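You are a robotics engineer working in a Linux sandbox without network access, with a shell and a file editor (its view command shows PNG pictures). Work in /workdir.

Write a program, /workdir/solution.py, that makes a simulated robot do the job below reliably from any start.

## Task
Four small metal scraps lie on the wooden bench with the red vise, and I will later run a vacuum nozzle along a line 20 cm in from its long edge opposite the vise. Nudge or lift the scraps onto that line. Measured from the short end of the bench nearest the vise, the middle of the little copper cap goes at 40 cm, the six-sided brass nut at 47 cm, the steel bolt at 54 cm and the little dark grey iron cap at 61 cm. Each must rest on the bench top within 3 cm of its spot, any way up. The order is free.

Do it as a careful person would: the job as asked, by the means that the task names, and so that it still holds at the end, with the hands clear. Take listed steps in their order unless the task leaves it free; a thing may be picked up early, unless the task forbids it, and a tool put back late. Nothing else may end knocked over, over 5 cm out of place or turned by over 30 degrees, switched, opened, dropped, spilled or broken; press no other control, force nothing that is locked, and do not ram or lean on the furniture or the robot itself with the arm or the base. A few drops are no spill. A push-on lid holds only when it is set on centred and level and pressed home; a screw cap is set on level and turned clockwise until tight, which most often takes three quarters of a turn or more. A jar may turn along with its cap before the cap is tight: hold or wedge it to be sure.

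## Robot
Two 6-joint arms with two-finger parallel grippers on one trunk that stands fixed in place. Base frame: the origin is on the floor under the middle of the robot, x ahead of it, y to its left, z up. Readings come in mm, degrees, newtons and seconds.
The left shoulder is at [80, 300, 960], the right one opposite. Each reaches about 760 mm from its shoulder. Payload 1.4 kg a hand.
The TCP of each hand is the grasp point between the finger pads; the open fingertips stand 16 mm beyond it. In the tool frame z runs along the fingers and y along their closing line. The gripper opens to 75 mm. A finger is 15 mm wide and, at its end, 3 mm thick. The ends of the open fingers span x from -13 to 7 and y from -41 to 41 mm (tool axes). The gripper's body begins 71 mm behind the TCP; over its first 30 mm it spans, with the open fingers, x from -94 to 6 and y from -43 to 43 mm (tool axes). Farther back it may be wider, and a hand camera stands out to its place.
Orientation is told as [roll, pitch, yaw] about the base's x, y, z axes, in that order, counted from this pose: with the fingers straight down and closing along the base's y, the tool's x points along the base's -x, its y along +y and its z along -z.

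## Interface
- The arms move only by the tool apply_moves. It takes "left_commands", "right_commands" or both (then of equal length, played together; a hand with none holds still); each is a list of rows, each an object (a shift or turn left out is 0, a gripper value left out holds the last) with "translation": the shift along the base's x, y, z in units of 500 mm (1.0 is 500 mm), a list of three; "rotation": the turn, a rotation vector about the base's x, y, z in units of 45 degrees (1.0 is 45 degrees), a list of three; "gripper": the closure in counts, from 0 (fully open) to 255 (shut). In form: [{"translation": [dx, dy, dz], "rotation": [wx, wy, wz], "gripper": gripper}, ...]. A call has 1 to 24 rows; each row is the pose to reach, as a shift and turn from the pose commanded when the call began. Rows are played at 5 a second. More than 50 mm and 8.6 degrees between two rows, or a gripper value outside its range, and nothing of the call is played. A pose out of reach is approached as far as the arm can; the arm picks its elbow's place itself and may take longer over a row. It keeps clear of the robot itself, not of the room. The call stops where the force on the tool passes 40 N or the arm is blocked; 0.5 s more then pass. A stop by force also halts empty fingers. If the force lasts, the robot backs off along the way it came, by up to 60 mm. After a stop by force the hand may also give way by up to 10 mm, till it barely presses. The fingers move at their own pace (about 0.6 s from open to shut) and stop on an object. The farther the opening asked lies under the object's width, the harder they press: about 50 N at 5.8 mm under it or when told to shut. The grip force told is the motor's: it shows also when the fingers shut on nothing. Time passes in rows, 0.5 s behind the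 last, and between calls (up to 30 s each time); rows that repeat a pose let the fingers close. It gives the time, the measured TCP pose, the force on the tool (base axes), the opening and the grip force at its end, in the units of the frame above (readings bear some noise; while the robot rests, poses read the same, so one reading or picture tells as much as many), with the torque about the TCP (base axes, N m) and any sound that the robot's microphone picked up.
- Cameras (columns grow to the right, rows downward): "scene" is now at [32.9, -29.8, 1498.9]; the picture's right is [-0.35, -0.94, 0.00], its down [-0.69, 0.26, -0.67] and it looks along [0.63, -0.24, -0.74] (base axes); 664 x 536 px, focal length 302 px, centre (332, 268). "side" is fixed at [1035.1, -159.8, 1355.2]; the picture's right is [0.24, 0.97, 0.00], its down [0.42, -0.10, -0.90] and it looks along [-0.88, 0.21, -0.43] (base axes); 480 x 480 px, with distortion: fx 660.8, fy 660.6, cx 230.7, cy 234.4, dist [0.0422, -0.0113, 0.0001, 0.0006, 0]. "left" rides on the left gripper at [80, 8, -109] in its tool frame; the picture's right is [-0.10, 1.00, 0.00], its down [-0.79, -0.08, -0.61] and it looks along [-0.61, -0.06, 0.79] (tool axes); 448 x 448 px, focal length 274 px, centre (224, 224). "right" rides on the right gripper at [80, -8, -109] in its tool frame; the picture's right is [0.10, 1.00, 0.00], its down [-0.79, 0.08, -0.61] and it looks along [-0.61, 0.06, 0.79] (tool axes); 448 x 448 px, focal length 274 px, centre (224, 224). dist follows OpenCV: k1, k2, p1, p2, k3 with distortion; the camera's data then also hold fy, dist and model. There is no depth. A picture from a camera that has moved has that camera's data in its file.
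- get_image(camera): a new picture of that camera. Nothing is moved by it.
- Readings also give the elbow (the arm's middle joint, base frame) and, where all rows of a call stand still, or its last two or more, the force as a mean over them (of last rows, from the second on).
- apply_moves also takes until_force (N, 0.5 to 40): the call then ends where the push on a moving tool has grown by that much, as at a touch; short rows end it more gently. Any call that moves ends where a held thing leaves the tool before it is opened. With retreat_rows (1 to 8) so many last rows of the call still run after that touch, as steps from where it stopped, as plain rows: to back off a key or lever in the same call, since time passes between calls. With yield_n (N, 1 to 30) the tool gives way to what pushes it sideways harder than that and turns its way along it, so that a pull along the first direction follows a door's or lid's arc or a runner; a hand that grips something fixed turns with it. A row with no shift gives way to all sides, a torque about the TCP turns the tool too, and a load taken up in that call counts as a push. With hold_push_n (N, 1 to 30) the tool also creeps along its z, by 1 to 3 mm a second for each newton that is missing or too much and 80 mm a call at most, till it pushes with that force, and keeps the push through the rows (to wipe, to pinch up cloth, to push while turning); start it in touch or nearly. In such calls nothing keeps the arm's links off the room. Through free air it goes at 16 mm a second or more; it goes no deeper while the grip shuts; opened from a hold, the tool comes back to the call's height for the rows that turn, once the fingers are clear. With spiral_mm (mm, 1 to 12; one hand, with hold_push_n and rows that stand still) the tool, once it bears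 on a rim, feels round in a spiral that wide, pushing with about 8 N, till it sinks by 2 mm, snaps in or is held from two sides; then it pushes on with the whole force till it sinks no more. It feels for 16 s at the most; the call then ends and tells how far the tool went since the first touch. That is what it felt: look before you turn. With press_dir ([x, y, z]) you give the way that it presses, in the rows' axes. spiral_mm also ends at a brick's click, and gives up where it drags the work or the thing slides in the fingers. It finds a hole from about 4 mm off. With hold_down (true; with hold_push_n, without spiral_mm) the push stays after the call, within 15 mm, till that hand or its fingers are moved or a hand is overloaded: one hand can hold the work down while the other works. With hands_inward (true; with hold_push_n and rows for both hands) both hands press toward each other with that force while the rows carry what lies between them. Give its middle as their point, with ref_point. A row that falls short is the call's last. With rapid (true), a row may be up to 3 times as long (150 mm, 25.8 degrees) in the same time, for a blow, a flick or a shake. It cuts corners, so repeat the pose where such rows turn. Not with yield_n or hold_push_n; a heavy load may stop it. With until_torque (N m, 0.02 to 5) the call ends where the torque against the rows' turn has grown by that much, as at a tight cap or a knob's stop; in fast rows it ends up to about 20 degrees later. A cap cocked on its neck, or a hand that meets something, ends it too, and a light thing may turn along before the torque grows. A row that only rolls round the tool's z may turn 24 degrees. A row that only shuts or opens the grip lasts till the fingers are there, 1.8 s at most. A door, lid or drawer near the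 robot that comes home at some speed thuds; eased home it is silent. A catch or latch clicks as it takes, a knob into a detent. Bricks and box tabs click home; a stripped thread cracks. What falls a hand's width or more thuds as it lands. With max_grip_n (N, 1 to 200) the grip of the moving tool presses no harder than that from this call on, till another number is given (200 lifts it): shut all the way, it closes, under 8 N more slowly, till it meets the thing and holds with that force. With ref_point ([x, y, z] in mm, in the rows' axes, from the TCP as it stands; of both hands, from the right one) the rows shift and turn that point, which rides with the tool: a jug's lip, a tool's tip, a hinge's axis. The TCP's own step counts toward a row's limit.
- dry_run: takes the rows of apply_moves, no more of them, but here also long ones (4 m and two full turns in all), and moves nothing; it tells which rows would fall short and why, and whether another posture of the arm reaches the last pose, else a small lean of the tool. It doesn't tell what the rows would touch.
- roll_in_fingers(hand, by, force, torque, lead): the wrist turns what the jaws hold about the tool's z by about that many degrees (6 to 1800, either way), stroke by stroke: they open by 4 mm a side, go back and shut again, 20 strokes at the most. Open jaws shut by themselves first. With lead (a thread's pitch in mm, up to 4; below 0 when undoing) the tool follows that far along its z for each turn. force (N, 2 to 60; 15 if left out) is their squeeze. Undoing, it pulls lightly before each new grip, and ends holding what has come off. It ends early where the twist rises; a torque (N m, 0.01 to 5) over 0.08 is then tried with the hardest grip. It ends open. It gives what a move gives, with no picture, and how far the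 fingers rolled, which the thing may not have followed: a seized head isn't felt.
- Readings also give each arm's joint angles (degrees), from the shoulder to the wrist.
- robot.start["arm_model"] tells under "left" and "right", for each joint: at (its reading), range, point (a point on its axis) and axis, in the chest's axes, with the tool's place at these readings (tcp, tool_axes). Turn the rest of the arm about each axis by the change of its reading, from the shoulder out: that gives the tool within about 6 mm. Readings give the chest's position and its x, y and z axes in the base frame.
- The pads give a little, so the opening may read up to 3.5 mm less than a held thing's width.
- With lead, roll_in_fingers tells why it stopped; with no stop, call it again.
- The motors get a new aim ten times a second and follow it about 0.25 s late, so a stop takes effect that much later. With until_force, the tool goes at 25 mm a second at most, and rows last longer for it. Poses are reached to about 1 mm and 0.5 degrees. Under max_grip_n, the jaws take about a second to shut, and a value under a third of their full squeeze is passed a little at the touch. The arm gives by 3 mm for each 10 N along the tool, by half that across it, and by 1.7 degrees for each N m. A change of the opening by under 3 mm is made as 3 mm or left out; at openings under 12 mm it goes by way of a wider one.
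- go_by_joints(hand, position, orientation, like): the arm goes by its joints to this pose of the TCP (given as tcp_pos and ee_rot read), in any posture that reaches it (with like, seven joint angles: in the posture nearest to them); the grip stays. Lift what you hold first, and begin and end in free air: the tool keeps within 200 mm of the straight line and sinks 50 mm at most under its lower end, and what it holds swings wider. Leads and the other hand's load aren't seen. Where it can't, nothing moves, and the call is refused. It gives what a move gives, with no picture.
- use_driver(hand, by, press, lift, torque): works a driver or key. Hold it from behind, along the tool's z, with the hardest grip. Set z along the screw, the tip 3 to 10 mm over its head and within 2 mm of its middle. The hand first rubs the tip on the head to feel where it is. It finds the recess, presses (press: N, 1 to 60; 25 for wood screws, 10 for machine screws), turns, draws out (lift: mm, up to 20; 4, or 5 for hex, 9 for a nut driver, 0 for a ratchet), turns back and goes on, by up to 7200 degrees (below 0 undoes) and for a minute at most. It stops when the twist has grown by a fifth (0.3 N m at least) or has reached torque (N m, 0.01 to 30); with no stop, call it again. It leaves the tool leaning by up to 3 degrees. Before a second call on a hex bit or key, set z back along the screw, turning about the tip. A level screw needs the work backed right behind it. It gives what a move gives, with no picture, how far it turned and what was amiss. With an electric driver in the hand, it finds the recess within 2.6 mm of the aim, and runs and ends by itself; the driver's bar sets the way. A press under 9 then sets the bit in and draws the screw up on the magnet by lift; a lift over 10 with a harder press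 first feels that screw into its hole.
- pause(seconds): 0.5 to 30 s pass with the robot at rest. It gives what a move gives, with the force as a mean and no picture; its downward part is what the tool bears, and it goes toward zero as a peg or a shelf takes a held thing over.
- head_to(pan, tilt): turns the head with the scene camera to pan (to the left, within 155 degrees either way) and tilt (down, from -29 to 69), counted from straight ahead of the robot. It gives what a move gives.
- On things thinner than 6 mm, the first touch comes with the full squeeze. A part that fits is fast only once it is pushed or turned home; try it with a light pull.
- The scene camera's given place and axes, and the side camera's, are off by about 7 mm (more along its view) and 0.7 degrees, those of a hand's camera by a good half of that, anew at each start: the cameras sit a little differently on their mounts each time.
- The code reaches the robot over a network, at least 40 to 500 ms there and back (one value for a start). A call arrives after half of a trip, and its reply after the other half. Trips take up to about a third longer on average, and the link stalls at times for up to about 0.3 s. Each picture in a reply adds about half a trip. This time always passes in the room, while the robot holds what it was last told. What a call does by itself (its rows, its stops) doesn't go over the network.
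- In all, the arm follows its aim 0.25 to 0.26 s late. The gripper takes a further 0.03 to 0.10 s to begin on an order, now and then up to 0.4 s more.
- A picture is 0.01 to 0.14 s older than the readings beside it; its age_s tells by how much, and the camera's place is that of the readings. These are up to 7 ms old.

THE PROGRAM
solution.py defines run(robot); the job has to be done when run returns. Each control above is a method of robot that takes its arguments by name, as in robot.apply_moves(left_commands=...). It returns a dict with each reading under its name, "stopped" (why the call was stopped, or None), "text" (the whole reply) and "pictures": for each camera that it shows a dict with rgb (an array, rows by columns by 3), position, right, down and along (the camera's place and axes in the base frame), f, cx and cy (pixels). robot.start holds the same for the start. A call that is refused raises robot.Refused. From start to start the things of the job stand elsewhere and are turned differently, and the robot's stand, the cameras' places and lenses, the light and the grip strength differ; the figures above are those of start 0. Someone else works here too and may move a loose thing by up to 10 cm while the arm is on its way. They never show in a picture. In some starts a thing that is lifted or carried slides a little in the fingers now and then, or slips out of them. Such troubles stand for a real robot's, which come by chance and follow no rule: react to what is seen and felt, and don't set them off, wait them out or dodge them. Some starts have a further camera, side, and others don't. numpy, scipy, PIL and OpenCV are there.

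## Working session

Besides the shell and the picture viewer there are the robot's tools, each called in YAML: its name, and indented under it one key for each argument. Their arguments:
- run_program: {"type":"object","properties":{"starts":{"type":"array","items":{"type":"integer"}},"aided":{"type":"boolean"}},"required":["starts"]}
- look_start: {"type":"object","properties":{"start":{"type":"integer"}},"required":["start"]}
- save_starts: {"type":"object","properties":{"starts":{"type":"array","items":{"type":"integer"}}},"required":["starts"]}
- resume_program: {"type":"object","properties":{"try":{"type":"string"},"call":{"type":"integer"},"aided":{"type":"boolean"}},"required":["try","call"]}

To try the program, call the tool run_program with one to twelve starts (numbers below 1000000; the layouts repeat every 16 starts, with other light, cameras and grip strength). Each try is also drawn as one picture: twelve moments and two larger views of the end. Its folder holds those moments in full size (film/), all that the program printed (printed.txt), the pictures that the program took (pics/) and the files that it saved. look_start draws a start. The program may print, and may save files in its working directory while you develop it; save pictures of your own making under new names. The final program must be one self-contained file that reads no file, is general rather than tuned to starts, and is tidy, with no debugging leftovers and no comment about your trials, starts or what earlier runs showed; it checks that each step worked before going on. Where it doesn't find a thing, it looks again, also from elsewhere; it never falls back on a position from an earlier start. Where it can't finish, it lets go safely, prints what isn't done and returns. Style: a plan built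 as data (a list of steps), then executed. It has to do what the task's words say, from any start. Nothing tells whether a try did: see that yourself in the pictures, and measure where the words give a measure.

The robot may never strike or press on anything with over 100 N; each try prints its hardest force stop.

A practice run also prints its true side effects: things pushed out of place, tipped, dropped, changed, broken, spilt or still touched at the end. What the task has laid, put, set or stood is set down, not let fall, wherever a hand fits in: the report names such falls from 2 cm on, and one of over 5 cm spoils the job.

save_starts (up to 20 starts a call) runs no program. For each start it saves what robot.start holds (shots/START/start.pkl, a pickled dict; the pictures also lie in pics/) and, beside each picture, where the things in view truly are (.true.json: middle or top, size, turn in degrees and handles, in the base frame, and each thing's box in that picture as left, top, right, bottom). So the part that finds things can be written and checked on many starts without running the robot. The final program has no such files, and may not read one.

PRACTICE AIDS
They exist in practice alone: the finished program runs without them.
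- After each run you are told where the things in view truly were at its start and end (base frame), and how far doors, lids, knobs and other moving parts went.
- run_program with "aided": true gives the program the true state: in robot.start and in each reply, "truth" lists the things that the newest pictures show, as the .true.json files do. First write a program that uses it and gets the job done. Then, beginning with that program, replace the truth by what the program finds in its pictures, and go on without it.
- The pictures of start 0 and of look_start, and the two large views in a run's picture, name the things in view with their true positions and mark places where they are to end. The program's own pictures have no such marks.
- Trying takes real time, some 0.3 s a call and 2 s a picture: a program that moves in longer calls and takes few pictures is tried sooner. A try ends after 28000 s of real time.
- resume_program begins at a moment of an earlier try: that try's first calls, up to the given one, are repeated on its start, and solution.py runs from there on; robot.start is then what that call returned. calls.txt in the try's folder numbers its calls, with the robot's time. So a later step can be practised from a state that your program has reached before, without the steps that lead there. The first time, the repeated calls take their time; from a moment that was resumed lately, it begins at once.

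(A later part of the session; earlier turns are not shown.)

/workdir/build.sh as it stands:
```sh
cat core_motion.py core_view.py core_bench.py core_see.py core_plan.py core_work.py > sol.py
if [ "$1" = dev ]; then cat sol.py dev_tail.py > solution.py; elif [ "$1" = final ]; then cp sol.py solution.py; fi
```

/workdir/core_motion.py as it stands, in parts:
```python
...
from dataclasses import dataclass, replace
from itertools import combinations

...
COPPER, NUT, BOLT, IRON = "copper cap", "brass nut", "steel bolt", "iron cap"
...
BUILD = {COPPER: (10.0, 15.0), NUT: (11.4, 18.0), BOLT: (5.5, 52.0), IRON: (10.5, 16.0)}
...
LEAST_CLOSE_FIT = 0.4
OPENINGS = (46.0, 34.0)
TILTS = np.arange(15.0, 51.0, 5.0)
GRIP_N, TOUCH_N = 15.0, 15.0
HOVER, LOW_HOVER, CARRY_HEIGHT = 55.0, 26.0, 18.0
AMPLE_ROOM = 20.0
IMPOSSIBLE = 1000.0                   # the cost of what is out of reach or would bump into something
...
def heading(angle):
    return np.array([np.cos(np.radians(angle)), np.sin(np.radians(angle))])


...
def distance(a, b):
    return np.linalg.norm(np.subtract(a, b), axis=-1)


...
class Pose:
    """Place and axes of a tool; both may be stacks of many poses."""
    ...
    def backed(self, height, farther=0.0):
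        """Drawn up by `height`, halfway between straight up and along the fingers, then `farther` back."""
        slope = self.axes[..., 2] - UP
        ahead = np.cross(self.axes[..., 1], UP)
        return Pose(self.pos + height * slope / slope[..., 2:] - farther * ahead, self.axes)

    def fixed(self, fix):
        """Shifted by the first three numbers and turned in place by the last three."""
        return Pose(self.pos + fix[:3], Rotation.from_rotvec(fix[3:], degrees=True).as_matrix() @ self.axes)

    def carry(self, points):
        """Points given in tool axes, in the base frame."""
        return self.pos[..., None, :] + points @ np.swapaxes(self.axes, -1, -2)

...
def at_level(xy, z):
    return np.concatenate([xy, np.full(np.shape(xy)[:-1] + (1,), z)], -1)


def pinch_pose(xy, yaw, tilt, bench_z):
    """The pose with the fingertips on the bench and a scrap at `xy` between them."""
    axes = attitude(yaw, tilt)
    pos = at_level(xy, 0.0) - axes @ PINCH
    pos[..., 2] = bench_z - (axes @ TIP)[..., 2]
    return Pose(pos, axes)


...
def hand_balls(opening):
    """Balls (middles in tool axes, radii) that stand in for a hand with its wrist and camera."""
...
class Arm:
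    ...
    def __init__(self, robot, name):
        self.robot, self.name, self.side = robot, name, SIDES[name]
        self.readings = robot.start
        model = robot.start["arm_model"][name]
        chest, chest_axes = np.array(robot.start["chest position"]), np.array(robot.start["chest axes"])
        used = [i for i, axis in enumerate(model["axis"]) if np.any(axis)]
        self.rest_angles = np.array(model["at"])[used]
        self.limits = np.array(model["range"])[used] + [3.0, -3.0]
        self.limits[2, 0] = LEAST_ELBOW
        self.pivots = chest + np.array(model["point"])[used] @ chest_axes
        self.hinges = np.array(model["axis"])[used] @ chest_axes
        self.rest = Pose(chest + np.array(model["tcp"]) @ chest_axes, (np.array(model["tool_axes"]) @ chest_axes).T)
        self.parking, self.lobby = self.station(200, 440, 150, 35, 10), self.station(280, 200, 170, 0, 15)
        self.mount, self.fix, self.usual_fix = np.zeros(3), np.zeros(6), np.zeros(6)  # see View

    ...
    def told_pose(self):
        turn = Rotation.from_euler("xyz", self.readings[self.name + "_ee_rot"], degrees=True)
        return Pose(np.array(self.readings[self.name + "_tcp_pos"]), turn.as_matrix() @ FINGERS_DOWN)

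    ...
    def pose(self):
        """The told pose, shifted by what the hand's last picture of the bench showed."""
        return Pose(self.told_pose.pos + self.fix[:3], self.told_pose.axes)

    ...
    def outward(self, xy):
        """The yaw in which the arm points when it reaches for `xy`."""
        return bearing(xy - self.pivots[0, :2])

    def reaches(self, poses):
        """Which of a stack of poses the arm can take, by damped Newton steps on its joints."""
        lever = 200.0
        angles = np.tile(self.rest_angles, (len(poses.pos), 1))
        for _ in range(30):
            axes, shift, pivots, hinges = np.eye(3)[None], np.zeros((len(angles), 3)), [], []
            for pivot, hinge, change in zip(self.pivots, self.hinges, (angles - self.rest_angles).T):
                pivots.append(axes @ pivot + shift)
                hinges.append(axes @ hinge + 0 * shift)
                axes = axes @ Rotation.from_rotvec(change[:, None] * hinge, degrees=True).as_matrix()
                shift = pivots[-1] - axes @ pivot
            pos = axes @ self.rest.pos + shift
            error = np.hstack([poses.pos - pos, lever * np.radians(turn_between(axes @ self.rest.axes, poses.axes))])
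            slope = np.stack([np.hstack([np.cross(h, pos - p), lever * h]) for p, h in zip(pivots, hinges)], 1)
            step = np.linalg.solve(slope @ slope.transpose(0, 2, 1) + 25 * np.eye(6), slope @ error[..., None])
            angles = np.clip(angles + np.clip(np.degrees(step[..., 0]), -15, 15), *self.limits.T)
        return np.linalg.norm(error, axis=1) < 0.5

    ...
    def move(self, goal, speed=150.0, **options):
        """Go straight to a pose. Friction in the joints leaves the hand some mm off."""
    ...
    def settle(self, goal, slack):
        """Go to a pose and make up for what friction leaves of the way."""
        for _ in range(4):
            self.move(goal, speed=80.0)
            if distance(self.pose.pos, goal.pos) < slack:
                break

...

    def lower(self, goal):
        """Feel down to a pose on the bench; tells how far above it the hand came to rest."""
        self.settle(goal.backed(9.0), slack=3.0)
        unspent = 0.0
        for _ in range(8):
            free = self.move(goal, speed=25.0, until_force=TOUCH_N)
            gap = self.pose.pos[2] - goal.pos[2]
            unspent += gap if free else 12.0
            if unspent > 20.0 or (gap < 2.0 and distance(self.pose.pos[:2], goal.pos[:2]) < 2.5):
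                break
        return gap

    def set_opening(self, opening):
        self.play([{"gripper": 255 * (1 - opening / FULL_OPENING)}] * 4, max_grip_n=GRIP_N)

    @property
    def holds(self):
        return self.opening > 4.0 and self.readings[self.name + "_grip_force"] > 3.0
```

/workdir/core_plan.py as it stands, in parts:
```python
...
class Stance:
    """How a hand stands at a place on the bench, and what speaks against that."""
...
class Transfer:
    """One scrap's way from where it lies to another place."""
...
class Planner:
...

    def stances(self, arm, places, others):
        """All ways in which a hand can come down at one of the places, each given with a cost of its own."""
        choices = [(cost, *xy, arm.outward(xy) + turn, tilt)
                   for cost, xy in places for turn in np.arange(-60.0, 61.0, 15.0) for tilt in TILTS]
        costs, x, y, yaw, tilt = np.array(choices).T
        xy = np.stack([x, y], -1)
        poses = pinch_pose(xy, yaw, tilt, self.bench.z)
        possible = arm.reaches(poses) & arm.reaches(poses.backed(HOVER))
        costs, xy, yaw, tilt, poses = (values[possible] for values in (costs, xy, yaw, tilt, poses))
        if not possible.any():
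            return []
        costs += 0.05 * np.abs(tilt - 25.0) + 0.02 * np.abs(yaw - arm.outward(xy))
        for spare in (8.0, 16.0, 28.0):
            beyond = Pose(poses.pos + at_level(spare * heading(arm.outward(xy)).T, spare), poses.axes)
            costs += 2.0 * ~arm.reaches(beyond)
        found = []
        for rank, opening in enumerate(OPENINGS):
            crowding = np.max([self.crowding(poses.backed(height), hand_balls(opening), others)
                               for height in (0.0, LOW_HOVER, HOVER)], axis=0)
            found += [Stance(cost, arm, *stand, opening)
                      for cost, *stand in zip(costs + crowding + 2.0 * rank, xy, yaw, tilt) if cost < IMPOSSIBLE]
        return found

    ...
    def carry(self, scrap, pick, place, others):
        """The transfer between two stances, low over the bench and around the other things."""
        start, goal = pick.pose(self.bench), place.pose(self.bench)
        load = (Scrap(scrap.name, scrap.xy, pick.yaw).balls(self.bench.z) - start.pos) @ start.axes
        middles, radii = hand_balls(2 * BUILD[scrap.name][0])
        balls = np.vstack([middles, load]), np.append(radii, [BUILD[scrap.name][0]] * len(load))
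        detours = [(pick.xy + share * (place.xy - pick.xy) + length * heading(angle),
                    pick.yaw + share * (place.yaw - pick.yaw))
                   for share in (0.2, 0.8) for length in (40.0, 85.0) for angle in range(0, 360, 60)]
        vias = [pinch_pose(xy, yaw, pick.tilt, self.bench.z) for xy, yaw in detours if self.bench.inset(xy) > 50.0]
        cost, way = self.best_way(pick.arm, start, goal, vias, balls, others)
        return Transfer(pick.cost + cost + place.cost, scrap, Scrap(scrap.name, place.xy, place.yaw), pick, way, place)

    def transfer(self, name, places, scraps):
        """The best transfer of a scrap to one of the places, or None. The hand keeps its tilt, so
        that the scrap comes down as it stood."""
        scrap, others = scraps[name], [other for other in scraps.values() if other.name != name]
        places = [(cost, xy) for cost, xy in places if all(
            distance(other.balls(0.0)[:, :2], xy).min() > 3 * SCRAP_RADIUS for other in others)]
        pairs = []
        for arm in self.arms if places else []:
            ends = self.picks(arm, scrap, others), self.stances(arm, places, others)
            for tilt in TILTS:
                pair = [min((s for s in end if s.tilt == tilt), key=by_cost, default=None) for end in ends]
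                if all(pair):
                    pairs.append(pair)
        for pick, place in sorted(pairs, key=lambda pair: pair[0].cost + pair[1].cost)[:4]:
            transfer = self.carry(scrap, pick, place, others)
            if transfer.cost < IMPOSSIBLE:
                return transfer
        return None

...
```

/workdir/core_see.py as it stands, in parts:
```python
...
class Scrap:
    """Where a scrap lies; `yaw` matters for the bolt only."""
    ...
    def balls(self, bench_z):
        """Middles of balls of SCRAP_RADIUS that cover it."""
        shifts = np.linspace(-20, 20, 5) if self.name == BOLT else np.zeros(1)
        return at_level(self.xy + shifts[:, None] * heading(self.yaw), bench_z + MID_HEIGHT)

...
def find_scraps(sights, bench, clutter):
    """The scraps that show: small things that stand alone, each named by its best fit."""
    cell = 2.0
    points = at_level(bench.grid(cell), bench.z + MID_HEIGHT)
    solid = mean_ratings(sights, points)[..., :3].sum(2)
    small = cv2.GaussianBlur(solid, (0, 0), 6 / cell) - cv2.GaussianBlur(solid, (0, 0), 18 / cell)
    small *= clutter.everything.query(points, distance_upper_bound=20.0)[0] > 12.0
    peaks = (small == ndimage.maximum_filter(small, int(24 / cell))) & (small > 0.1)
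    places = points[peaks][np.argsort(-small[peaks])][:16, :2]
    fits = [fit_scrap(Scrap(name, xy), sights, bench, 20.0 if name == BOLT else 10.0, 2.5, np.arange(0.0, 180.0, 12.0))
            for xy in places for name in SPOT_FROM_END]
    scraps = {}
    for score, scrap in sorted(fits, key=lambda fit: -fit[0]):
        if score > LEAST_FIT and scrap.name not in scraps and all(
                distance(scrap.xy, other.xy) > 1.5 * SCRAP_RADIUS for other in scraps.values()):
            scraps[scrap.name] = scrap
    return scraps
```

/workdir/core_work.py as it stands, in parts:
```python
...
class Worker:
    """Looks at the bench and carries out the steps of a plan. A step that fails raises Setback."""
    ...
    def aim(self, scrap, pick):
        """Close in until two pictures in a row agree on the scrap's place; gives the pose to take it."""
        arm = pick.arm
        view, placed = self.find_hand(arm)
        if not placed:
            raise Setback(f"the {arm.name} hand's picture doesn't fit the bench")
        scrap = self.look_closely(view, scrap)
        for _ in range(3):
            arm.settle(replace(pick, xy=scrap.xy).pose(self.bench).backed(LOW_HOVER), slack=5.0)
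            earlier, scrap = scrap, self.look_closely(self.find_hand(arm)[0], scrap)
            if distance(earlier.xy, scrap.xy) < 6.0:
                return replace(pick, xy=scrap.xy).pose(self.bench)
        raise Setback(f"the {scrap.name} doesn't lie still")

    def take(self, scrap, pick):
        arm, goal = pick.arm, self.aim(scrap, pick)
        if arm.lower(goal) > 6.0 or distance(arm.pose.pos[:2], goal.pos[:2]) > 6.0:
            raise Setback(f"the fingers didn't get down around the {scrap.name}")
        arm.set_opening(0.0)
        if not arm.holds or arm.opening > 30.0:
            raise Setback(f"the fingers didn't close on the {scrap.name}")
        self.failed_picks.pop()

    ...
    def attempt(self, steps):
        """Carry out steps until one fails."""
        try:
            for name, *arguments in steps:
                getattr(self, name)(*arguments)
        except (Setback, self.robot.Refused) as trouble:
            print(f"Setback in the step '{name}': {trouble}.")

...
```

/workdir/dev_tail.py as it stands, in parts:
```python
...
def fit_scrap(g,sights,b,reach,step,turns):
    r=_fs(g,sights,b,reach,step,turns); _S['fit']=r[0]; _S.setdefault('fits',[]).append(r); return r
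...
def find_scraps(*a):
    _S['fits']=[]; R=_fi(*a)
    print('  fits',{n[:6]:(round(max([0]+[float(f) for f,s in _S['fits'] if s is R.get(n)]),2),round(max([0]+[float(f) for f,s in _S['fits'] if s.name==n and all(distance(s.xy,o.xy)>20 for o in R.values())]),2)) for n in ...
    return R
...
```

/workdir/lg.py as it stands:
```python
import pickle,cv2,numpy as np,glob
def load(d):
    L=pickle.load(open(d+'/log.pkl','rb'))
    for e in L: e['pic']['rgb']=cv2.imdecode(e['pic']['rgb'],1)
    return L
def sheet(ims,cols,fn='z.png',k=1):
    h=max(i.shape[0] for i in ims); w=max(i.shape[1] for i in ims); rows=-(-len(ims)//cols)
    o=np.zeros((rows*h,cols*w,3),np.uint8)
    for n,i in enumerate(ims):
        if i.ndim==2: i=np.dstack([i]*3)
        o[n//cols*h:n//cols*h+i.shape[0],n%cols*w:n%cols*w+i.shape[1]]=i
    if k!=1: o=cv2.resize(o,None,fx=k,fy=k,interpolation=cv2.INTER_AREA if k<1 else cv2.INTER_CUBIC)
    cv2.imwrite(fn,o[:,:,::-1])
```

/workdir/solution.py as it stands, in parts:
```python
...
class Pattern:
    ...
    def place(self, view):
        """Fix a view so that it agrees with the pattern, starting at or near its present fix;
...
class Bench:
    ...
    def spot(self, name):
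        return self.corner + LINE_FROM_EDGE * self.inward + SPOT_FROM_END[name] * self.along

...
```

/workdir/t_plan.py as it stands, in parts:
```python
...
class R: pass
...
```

View /workdir/runs/008_start10/film.png

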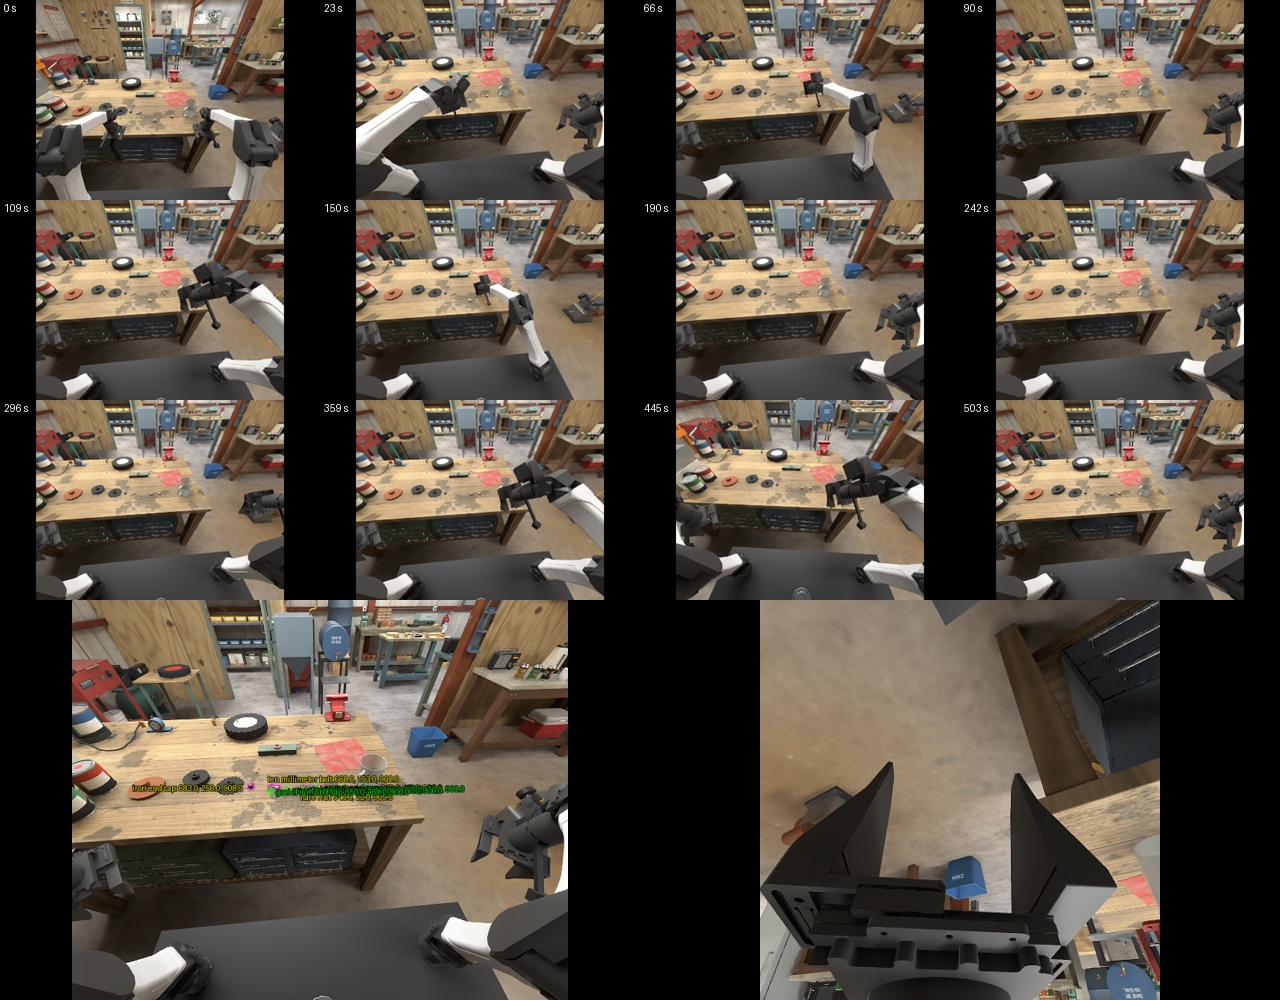

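```bash
cd /workdir && grep -A9 -E "set_down.*23.4" runs/008_start10/log.txt | cut -c1-200; grep -A10 -E "set_down.*92.7" runs/008_start127/log.txt | cut -c1-200;  grep -v ' cmd ' runs/008_start127/log.txt | sed -n 60,100p | cut -c1-200; ls runs/008_start10/pics | grep png | tr '\n' ' '; python - <<'E'
from lg import *
import json,re
ims=[]
for d in ('runs/008_start10','runs/008_start127'):
  for f in sorted(glob.glob(d+'/pics/*.png')):
    j=json.load(open(f[:-4]+'.json'))
    if 'position' in j and j['position'][2]<965 and j['position'][2]>900 and j['position'][0]>350:
        im=cv2.imread(f)[:,:,::-1].copy(); cv2.putText(im,d[14:]+' '+f.split('/')[-1],(5,20),0,.7,(255,255,0),2); ims.append(im[:330])
sheet(ims[:20],5,k=.68)
E
```

```text
STEP set_down [('left', array([654. ,  23.4]), -25, 50.0, 46.0, 5.2)] t=262
      l cmd [-5.7  1.3 -9.2] tip [655.6  21.9   1.5] F [13.  -4.6  2. ] w 20.5 15.1  
      l cmd [-1.   1.2  7.5] tip [653.6  22.8   2.8] F [ 3.3 -0.7 -1.5] w 20.5 14.5  
      l cmd [0.9 0.4 6.1] tip [651.6  24.2   5.9] F [ 9.  -3.3  0. ] w 20.5 15.7  
      l cmd [ 2.9 -1.1  3. ] tip [654.3  23.   12.3] F [11.2 -4.8  0.5] w 20.5 15.6  
      l cmd [  4.3  -1.7 -12.2] tip [656.2  22.2  10.6] F [ 3.5 -1.6  0.5] w 20.5 15.2 stopped in row 3 (left hand): the force on the tool changed by as much as was asked; the commanded pose now lies 
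      l cmd [  2.4  -1.  -10.5] tip [656.8  22.5  12. ] F [-0.2 -0.6 -1. ] w 20.5 15.2 stopped in row 3 (left hand): the force on the tool changed by as much as was asked; the commanded pose now lies 
    lowered 11.9 xy err [-1.8  1.3]
    opening 46.0 46.5 0.0 [-6.2  3.2 -0.5]
STEP withdraw  t=271
STEP set_down [('left', array([650.5,  92.7]), -19, 50.0, 46.0, 1.2)] t=150
      l cmd [ -6.3   0.6 -12.7] tip [652.   93.6   2.7] F [-7.   2.4 -2.5] w 8.7 11.7  
      l cmd [-0.9 -1.1  6.2] tip [651.7  92.5   3.5] F [ 2.9 -1.1 -0.8] w 8.7 11.7  
      l cmd [-0.5  0.   5.4] tip [650.8  90.8   5.8] F [ 8.  -2.1 -0.5] w 8.7 11.6  
      l cmd [0.4 1.5 3.2] tip [651.6  93.    9.3] F [12.2 -4.6 -0.1] w 8.7 11.7  
      l cmd [ 3.6 -2.1 -9.3] tip [653.6  90.5   9.6] F [ 6.2 -1.8  1.8] w 8.7 11.4  
      l cmd [ 1.8  0.3 -9.5] tip [656.3  90.5   6.8] F [ 9.6 -3.9  0.7] w 8.7 10.9 stopped in row 2 (left hand): the force on the tool changed by as much as was asked; the commanded pose now lies on t
    lowered 6.6 xy err [ 0.9 -0.4]
    opening 46.0 45.5 0.0 [ 4.4 -1.9  1.3]
STEP withdraw  t=160
STEP check  t=169
    fix [-4.7 -0.1  8.  -0.5 -3.  -0.3] True 173 tip h 59.4
    close copper cap [494. -10.] 0 moved [ 1.5 -1.5] fit 0.83
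    fix [-2.8 -2.2  8.5 -0.3 -3.  -0.4] True 80 tip h 26.9
    last fit 0.35
Setback in the step 'take': the copper cap is no longer where it was.
STEP let_go  t=293
STEP withdraw  t=293
  fits {'copper': (0.56, 0), 'brass ': (0.5, 0.0), 'steel ': (0.4, 0.03), 'iron c': (0.62, 0.09)}
  stock 5 z 902.8 [ 447.7 -446.3] {'iron c': (array([649.3, 163.2]), 2), 'copper': (array([492.5,  -8.5]), 162), 'brass ': (array([484.7,  39.1]), 166), 'steel ': (array([655.5,  89.1]), 6)}
STEP approach [('right', array([492.5,  -8.5]), 79, 50.0, 46.0, 2.2)] t=330
    opening 46.0 44.9 0.1 [-0.4  2.9 -1.4]
STEP take copper cap t=347
    fix [-3.9 -0.4  7.  -0.5 -3.2 -0.2] True 201 tip h 60.1
    close copper cap [494.5 -10. ] 0 moved [ 2.  -1.5] fit 0.53
    fix [-3.4 -4.2  7.8 -0.8 -3.3 -0.6] True 98 tip h 26.8
    last fit 0.26
Setback in the step 'take': the copper cap is no longer where it was.
STEP let_go  t=350
STEP withdraw  t=350
  fits {'copper': (0.56, 0), 'brass ': (0.54, 0), 'steel ': (0.42, 0.03), 'iron c': (0.62, 0.06)}
  stock 5 z 902.8 [ 447.7 -446.3] {'iron c': (array([649.3, 163.2]), 2), 'copper': (array([492.5,  -8.5]), 162), 'brass ': (array([484.7,  39.1]), 166), 'steel ': (array([653. ,  89.1]), 4)}
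STEP approach [('right', array([492.5,  -8.5]), 94, 50.0, 46.0, 2.5)] t=389
    opening 46.0 44.9 0.1 [-0.4  0.8 -0.9]
STEP take copper cap t=406
    fix [-3.2  0.4  4.2 -0.4 -3.5 -0. ] True 194 tip h 56.9
    close copper cap [494.5 -10. ] 0 moved [ 2.  -1.5] fit 0.63
    fix [-1.5 -1.8  4.6 -0.4 -3.5 -0.3] True 79 tip h 24.8
    close copper cap [495. -10.] 0 moved [0.5 0. ] fit 0.56
    lowered 1.3 xy err [ 0.8 -0.5]
    opening 0.0 19.4 15.9 [-1.4 -0.5  1.1]
STEP carry  t=420
    fix [-5.   0.1  7.2 -0.5 -3.2 -0.2] True 34 tip h 14.8
    fix [-6.7 -2.2  8.5 -0.6 -2.6 -0.3] True 120 tip h 28.8
    fix [-8.5 -3.   9.9 -0.4 -2.3 -0.2] True 67 tip h 22.4
STEP set_down [('right', array([649.8, -47.3]), 23, 50.0, 46.0, 3.2)] t=428
    lowered 5.9 xy err [-1.9 -1.3]
    opening 46.0 45.5 0.1 [2.  1.6 0.5]
STEP withdraw  t=438
STEP check  t=446
  fits {'copper': (0.54, 0), 'brass ': (0.59, 0), 'steel ': (0.42, 0.04), 'iron c': (0.64, 0.08)}
  stock 5 z 902.8 [ 447.7 -446.3] {'iron c': (array([649.3, 163.2]), 2), 'brass ': (array([484.7,  41.6]), 166), 'copper': (array([648.8, -49.8]), 3), 'steel ': (array([655.5,  89.1]), 6)}
000_left.png 000_right.png 000_scene.png 000_side.png 007_scene.png 010_left.png 013_left.png 015_left.png 018_left.png 024_right.png 027_right.png 029_right.png 032_right.png 040_right.png 043_right.png 060_scene.png 063_left.png 066_left.png 072_right.png 074_right.png 082_right.png 086_right.png 096_right.png 108_scene.png 111_left.png 113_left.png 119_right.png 122_right.png 129_left.png 132_left.png 139_scene.png 142_left.png 144_left.png 150_right.png 152_right.png 159_left.png 161_left.png 169_left.png 171_left.png 185_scene.png 188_left.png 190_left.png 196_right.png 198_right.png 205_left.png 208_left.png 222_scene.png 225_left.png 227_left.png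 232_right.png 235_right.png 239_scene.png 242_left.png 244_left.png 246_left.png 248_left.png 254_right.png 256_right.png 258_right.png 260_right.png 265_scene.png 268_left.png 270_left.png 272_left.png 274_left.png 279_right.png 282_right.png 284_right.png 286_right.png 291_scene.png 294_left.png 296_left.png 298_left.png 300_left.png 305_right.png 307_right.png 310_right.png 312_right.png 
```

View /workdir/z.png

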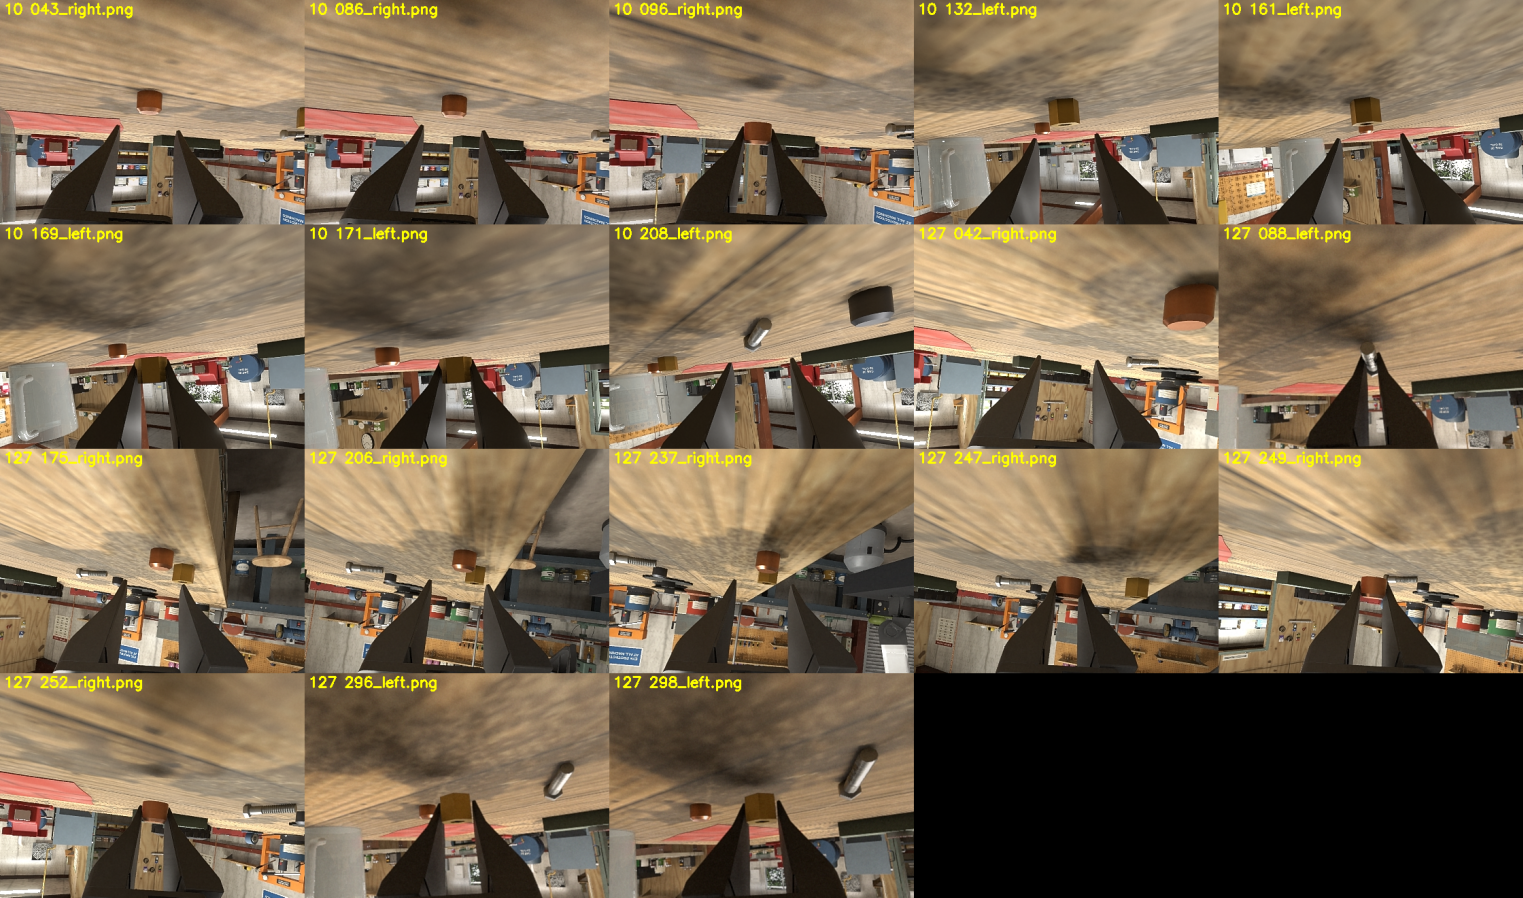

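```bash
cd /workdir && python - <<'E'
s=open('core_motion.py').read()
a=s.index('    def lower('); b=s.index('    def set_opening')
s=s[:a]+'''    def lower(self, goal):
        """Feel down to a pose on the bench; tells how far above it the hand came to rest.

        The arm is soft, so it bears on something once a good deal of the ordered way stays unspent.
        """
        if self.pose.pos[2] > goal.pos[2] + LOW_HOVER + 10.0:
            self.move(goal.backed(LOW_HOVER), speed=80.0)
        unspent = 0.0
        for _ in range(8):
            free = self.move(goal, speed=25.0, until_force=TOUCH_N)
            gap = self.pose.pos[2] - goal.pos[2]
            unspent += gap if free else 16.0
            if unspent > 30.0 or (gap < 2.2 and distance(self.pose.pos[:2], goal.pos[:2]) < 2.5):
                break
        return gap

'''+s[b:]
s=s.replace('''        """The told pose, shifted by what the hand's last picture of the bench showed."""
        return Pose(self.told_pose.pos + self.fix[:3], self.told_pose.axes)''','''        """The told pose, put right by what the hand's last picture of the bench showed."""
        return self.told_pose.fixed(self.fix)''')
s=s.replace("        lever = 200.0\n","        lever, poses = 200.0, poses.fixed(-self.usual_fix)\n")
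s=s.replace("GRIP_N, TOUCH_N = 15.0, 15.0","GRIP_N, TOUCH_N = 15.0, 25.0").replace("55.0, 26.0, 18.0","58.0, 26.0, 14.0")
s=s.replace("TILTS = np.arange(15.0, 51.0, 5.0)","TILTS = (15, 20, 25, 30, 35, 40, 45, 49, 53)  # beyond that the hand's camera meets the bench")
s=s.replace("OPENINGS = (46.0, 34.0)","OPENINGS, WIDE_OPENINGS = (46.0, 34.0), (74.0,)")
open('core_motion.py','w').write(s)

s=open('core_plan.py').read()
a=s.index('    def stances('); b=s.index('    def carry(')
s=s[:a]+'''    def stances(self, arm, places, yaw_offset, openings, others):
        """All ways in which a hand can come down at one of the places, each given with a cost of its own."""
        choices = [(cost, *xy, yaw, tilt) for cost, xy in places for tilt in TILTS
                   for yaw in yaw_offset + np.arange(-300.0, 121.0, 15.0) if abs(yaw - arm.outward(xy)) < 65.0]
        costs, x, y, yaw, tilt = np.array(choices).T
        xy = np.stack([x, y], -1)
        poses = pinch_pose(xy, yaw, tilt, self.bench.z)
        possible = arm.reaches(poses) & arm.reaches(poses.backed(HOVER))
        if not possible.any():
            return []
        costs, xy, yaw, tilt, poses = (values[possible] for values in (costs, xy, yaw, tilt, poses))
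        costs += 0.05 * np.abs(tilt - 25.0) + (np.maximum(tilt - 45.0, 0.0) / 5) ** 2 + 0.02 * np.abs(yaw - arm.outward(xy))
        for spare in (6.0, 13.0, 22.0):
            beyond = Pose(poses.pos + at_level(spare * heading(arm.outward(xy)).T, spare), poses.axes)
            costs += 2.0 * ~arm.reaches(beyond)
        found = []
        for rank, opening in enumerate(openings):
            crowding = np.max([self.crowding(poses.backed(height), hand_balls(opening), others)
                               for height in (0.0, LOW_HOVER, HOVER)], axis=0)
            found += [Stance(cost, arm, *stand, opening)
                      for cost, *stand in zip(costs + crowding + 2.0 * rank, xy, yaw, tilt) if cost < IMPOSSIBLE]
        return found

    def picks(self, arm, scrap, openings, others):
        """Stances to take a scrap, rather not as has failed before. The bolt is best taken across
        its shank; wide open fingers take it by its ends, or turn it as they close."""
        found = self.stances(arm, [(0.0, scrap.xy)], scrap.yaw, openings, others)
        for pick in found:
            if scrap.name == BOLT:
                askew = abs((pick.yaw - scrap.yaw + 90) % 180 - 90)
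                pick.cost += bolt_cost(askew, openings is WIDE_OPENINGS)
            pick.cost += 2.0 * sum(failed.arm is arm and distance(failed.xy, pick.xy) < 15
                                   and abs(failed.yaw - pick.yaw) + 2 * abs(failed.tilt - pick.tilt) < 14
                                   for failed in self.failed_picks)
        return found

'''+s[b:]
s=s.replace('''        load = (Scrap(scrap.name, scrap.xy, pick.yaw).balls(self.bench.z) - start.pos) @ start.axes
        middles, radii = hand_balls(2 * BUILD[scrap.name][0])
''','''        load = (scrap.balls(self.bench.z) - start.pos) @ start.axes
        middles, radii = hand_balls(pick.opening - 20.0)
''').replace("Scrap(scrap.name, place.xy, place.yaw), pick, way, place)","after, pick, way, place)").replace("        return Transfer(pick.cost","        after = Scrap(scrap.name, place.xy, scrap.yaw + place.yaw - pick.yaw)\n        return Transfer(pick.cost")
s=s.replace('''        for arm in self.arms if places else []:
            ends = self.picks(arm, scrap, others), self.stances(arm, places, others)
''','''        for arm, openings in product(self.arms if places else [], [OPENINGS] + [WIDE_OPENINGS] * (name == BOLT)):
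            ends = self.picks(arm, scrap, openings, others), self.stances(arm, places, 0.0, openings, others)
''')
s+='''

def bolt_cost(askew, wide):
    if wide:
        return min(8.0 + ((90 - askew) / 7) ** 2, 16.0)
    return (askew / 12) ** 2 + IMPOSSIBLE * (askew > 40)
'''
open('core_plan.py','w').write(s)
s=open('core_motion.py').read().replace("import combinations","import combinations, product"); open('core_motion.py','w').write(s)

s=open('core_see.py').read()
s=s.replace("            scraps[scrap.name] = scrap\n","            scraps[scrap.name] = fit_scrap(scrap, sights, bench, 3.0, 1.0, np.arange(-9.0, 10.0, 3.0))[1]\n")
open('core_see.py','w').write(s)

s=open('core_work.py').read()
s=s.replace('''        for _ in range(3):
            arm.settle(replace(pick, xy=scrap.xy).pose(self.bench).backed(LOW_HOVER), slack=5.0)
''','''        height = np.interp(pick.tilt, (35, 50), (LOW_HOVER, HOVER))  # a flat hand has its camera low
        for _ in range(3):
            arm.settle(replace(pick, xy=scrap.xy).pose(self.bench).backed(height), slack=6.0)
''')
s=s.replace("if not arm.holds or arm.opening > 30.0:","if not arm.holds or arm.opening > pick.opening - 6.0:")
open('core_work.py','w').write(s)
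s=open('dev_tail.py').read()
s=s.replace("if s is R.get(n)]","if s.name==n and n in R and distance(s.xy,R[n].xy)<8]")
open('dev_tail.py','w').write(s)
E
cat > dev_bolt.py <<'E'

def _run(robot):
    w=Worker(robot); w.attempt([("raise_hands",),("look_around",)])
    global bolt_cost
    for k,want in enumerate((90,60,75,45,90,60)):
        bolt_cost=lambda a,wide: (abs(a-want) if wide else IMPOSSIBLE)
        b=w.bench; places=[(0.,b.spot(BOLT)-b.inward*(50+40*(k%2))+b.along*d) for d in (-40,0,40)]
        places=[p for p in places if distance(p[1],w.scraps[BOLT].xy)>30]
        t=w.planner.transfer(BOLT,places,w.scraps)
        if not t: print('Setback no plan',want); continue
        op=[]
        w.attempt([("approach",t.pick),("take",t.before,t.pick)]); op=t.pick.arm.opening
        if t.pick.arm.holds: w.attempt([("carry",t.pick.arm,t.way),("set_down",t.place)])
        w.attempt([("let_go",),("look_around",)])
        print('Setback-test askew %.0f tilt %d opening %.1f'%(abs((t.pick.yaw-t.before.yaw+90)%180-90),t.pick.tilt,op),'miss',w.scraps[BOLT].xy-t.after.xy,'yaw rel %.0f'%((w.scraps[BOLT].yaw-t.place.yaw+90)%180-90))
E
sh build.sh dev; cat dev_bolt.py >> solution.py; python -c "import solution"; python t_plan.py 9 10
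```

```text
runs/005_start10 4.0 3094
   copper cap right [ 622.  -109.6] yaw 15 tilt 49 op 46 c 1.9 -> [660.  -46.6] [0. 0.] yaw 30 op 46 c 4.0 1 travel 2.3 1 2.7 1
   brass nut left [582.5  37.4] yaw -30 tilt 49 op 46 c 1.9 -> [660.   23.4] [0. 0.] yaw -30 op 46 c 5.9 1 travel 2.2 1 2.7 1
   steel bolt left [672.  181.4] yaw -42 tilt 49 op 46 c 6.0 -> [660.   93.4] [0. 0.] yaw -15 op 46 c 1.9 1 travel 2.6 1 2.6 1
   iron cap left [691.5 257.4] yaw 15 tilt 49 op 46 c 4.4 -> [660.  163.4] [0. 0.] yaw -15 op 46 c 1.9 1 travel 2.7 1 2.5 1
```

run_program:
  starts: [0,19,37]
  aided: true

```text
start 0: the program ran to its end; ended at 428 s after 247 calls; force stops 0; side effects: none; picture: runs/009_start0/film.png
truly, at the start (base frame, mm): copper end cap middle [364.0, -187.0, 908.0], turned 150.0 degrees; island bench top top [825.0, 450.0, 900.0], turned 90.0 degrees; flare nut middle [369.0, -137.0, 909.0], turned -32.0 degrees; ten millimeter bolt middle [400.0, 52.0, 908.0], turned 120.0 degrees; iron end cap middle [469.0, 114.0, 908.0], turned -127.0 degrees; oil measuring jug middle [535.0, -302.0, 965.0], turned 130.0 degrees; greasy sprocket middle [600.0, 300.0, 910.0], turned 90.0 degrees; greasy pulley middle [650.0, 460.0, 916.0], turned 90.0 degrees
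truly, at the end (base frame, mm): copper end cap middle [364.0, -187.0, 908.0], turned 150.0 degrees; island bench top top [825.0, 450.0, 900.0], turned 90.0 degrees; flare nut middle [369.0, -137.0, 909.0], turned -32.0 degrees; ten millimeter bolt middle [467.0, 49.0, 908.0], turned 46.0 degrees; iron end cap middle [469.0, 114.0, 908.0], turned -127.0 degrees; oil measuring jug middle [535.0, -302.0, 965.0], turned 130.0 degrees; greasy sprocket middle [600.0, 300.0, 910.0], turned 90.0 degrees
truly, parts that move: idler arm bearing slides from 0 (shut) to 10 (open) mm: 0 at the start, 0 to 0 on the way, 0 at the end; squares drawer slides from 0 (shut) to 265 (open) mm: 0 at the start, 0 to 0 on the way, 0 at the end
Setback-test askew 90 tilt 30 opening 51.2 miss [1.  1.5] yaw rel -87
Setback-test askew 60 tilt 30 opening 15.7 miss [ 5.5 19. ] yaw rel 12
Setback-test askew 75 tilt 25 opening 51.8 miss [ 2. -4.] yaw rel -75
Setback-test askew 45 tilt 30 opening 8.4 miss [-0.5 -4. ] yaw rel 3
Setback-test askew 90 tilt 30 opening 51.2 miss [4.  1.5] yaw rel 87
Setback-test askew 60 tilt 30 opening 8.4 miss [2.5 8. ] yaw rel 3

start 19: the program ran to its end; ended at 523 s after 265 calls; force stops 0; side effects: none; picture: runs/009_start19/film.png
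truly, at the start (base frame, mm): copper end cap middle [362.0, -180.0, 908.0], turned 133.0 degrees; island bench top top [825.0, 450.0, 900.0], turned 90.0 degrees; flare nut middle [479.0, -48.0, 909.0], turned -125.0 degrees; ten millimeter bolt middle [479.0, 69.0, 908.0], turned 120.0 degrees; iron end cap middle [393.0, 210.0, 908.0], turned -18.0 degrees; oil measuring jug middle [535.0, -302.0, 965.0], turned 130.0 degrees; greasy sprocket middle [600.0, 300.0, 910.0], turned 90.0 degrees; greasy pulley middle [650.0, 460.0, 916.0], turned 90.0 degrees
truly, at the end (base frame, mm): copper end cap middle [362.0, -180.0, 908.0], turned 133.0 degrees; island bench top top [825.0, 450.0, 900.0], turned 90.0 degrees; flare nut middle [479.0, -48.0, 909.0], turned -125.0 degrees; ten millimeter bolt middle [459.0, 31.0, 908.0], turned -112.0 degrees; iron end cap middle [393.0, 210.0, 908.0], turned -18.0 degrees; oil measuring jug middle [535.0, -302.0, 965.0], turned 130.0 degrees; greasy sprocket middle [600.0, 300.0, 910.0], turned 90.0 degrees
truly, parts that move: idler arm bearing slides from 0 (shut) to 10 (open) mm: 0 at the start, 0 to 0 on the way, 0 at the end; squares drawer slides from 0 (shut) to 265 (open) mm: 0 at the start, 0 to 0 on the way, 0 at the end
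Setback-test askew 90 tilt 25 opening 51.1 miss [ 5.2 -0.6] yaw rel -90
Setback-test askew 60 tilt 25 opening 8.7 miss [ 5.5 -2.5] yaw rel 0
Setback-test askew 75 tilt 35 opening 51.6 miss [1.5 2. ] yaw rel -72
Setback in the step 'take': the steel bolt is no longer where it was.
Setback-test askew 45 tilt 40 opening 73.6 miss [ 103.5 -142.5] yaw rel -15
Setback-test askew 90 tilt 35 opening 51.1 miss [0.5 3.5] yaw rel -90
Setback-test askew 60 tilt 30 opening 16.8 miss [ -4.  -10.5] yaw rel 21

start 37: the program ran to its end; ended at 410 s after 262 calls; force stops 0; side effects: none; picture: runs/009_start37/film.png
truly, at the start (base frame, mm): copper end cap middle [454.0, -79.0, 908.0], turned -94.0 degrees; island bench top top [875.0, 450.0, 900.0], turned 90.0 degrees; flare nut middle [434.0, -38.0, 909.0], turned -80.0 degrees; ten millimeter bolt middle [460.0, 166.0, 908.0], turned 120.0 degrees; iron end cap middle [504.0, 267.0, 908.0], turned 4.0 degrees; oil measuring jug middle [585.0, -302.0, 965.0], turned 130.0 degrees; greasy sprocket middle [650.0, 300.0, 910.0], turned 90.0 degrees; greasy pulley middle [700.0, 460.0, 916.0], turned 90.0 degrees
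truly, at the end (base frame, mm): copper end cap middle [454.0, -79.0, 908.0], turned -94.0 degrees; island bench top top [875.0, 450.0, 900.0], turned 90.0 degrees; flare nut middle [434.0, -38.0, 909.0], turned -80.0 degrees; ten millimeter bolt middle [524.0, 39.0, 908.0], turned -29.0 degrees; iron end cap middle [504.0, 267.0, 908.0], turned 4.0 degrees; oil measuring jug middle [585.0, -302.0, 965.0], turned 130.0 degrees
truly, parts that move: idler arm bearing slides from 0 (shut) to 10 (open) mm: 0 at the start, 0 to 0 on the way, 0 at the end; squares drawer slides from 0 (shut) to 265 (open) mm: 0 at the start, 0 to 0 on the way, 0 at the end
Setback-test askew 90 tilt 25 opening 51.2 miss [ 3. -3.] yaw rel -90
Setback-test askew 60 tilt 30 opening 8.6 miss [ 4.  -4.5] yaw rel 0
Setback-test askew 75 tilt 35 opening 51.5 miss [6.5 0.5] yaw rel -75
Setback-test askew 45 tilt 40 opening 8.6 miss [ 8. -2.] yaw rel 0
Setback-test askew 90 tilt 35 opening 51.2 miss [2.5 1.5] yaw rel -90
Setback-test askew 60 tilt 40 opening 8.6 miss [12. -3.] yaw rel 0
```

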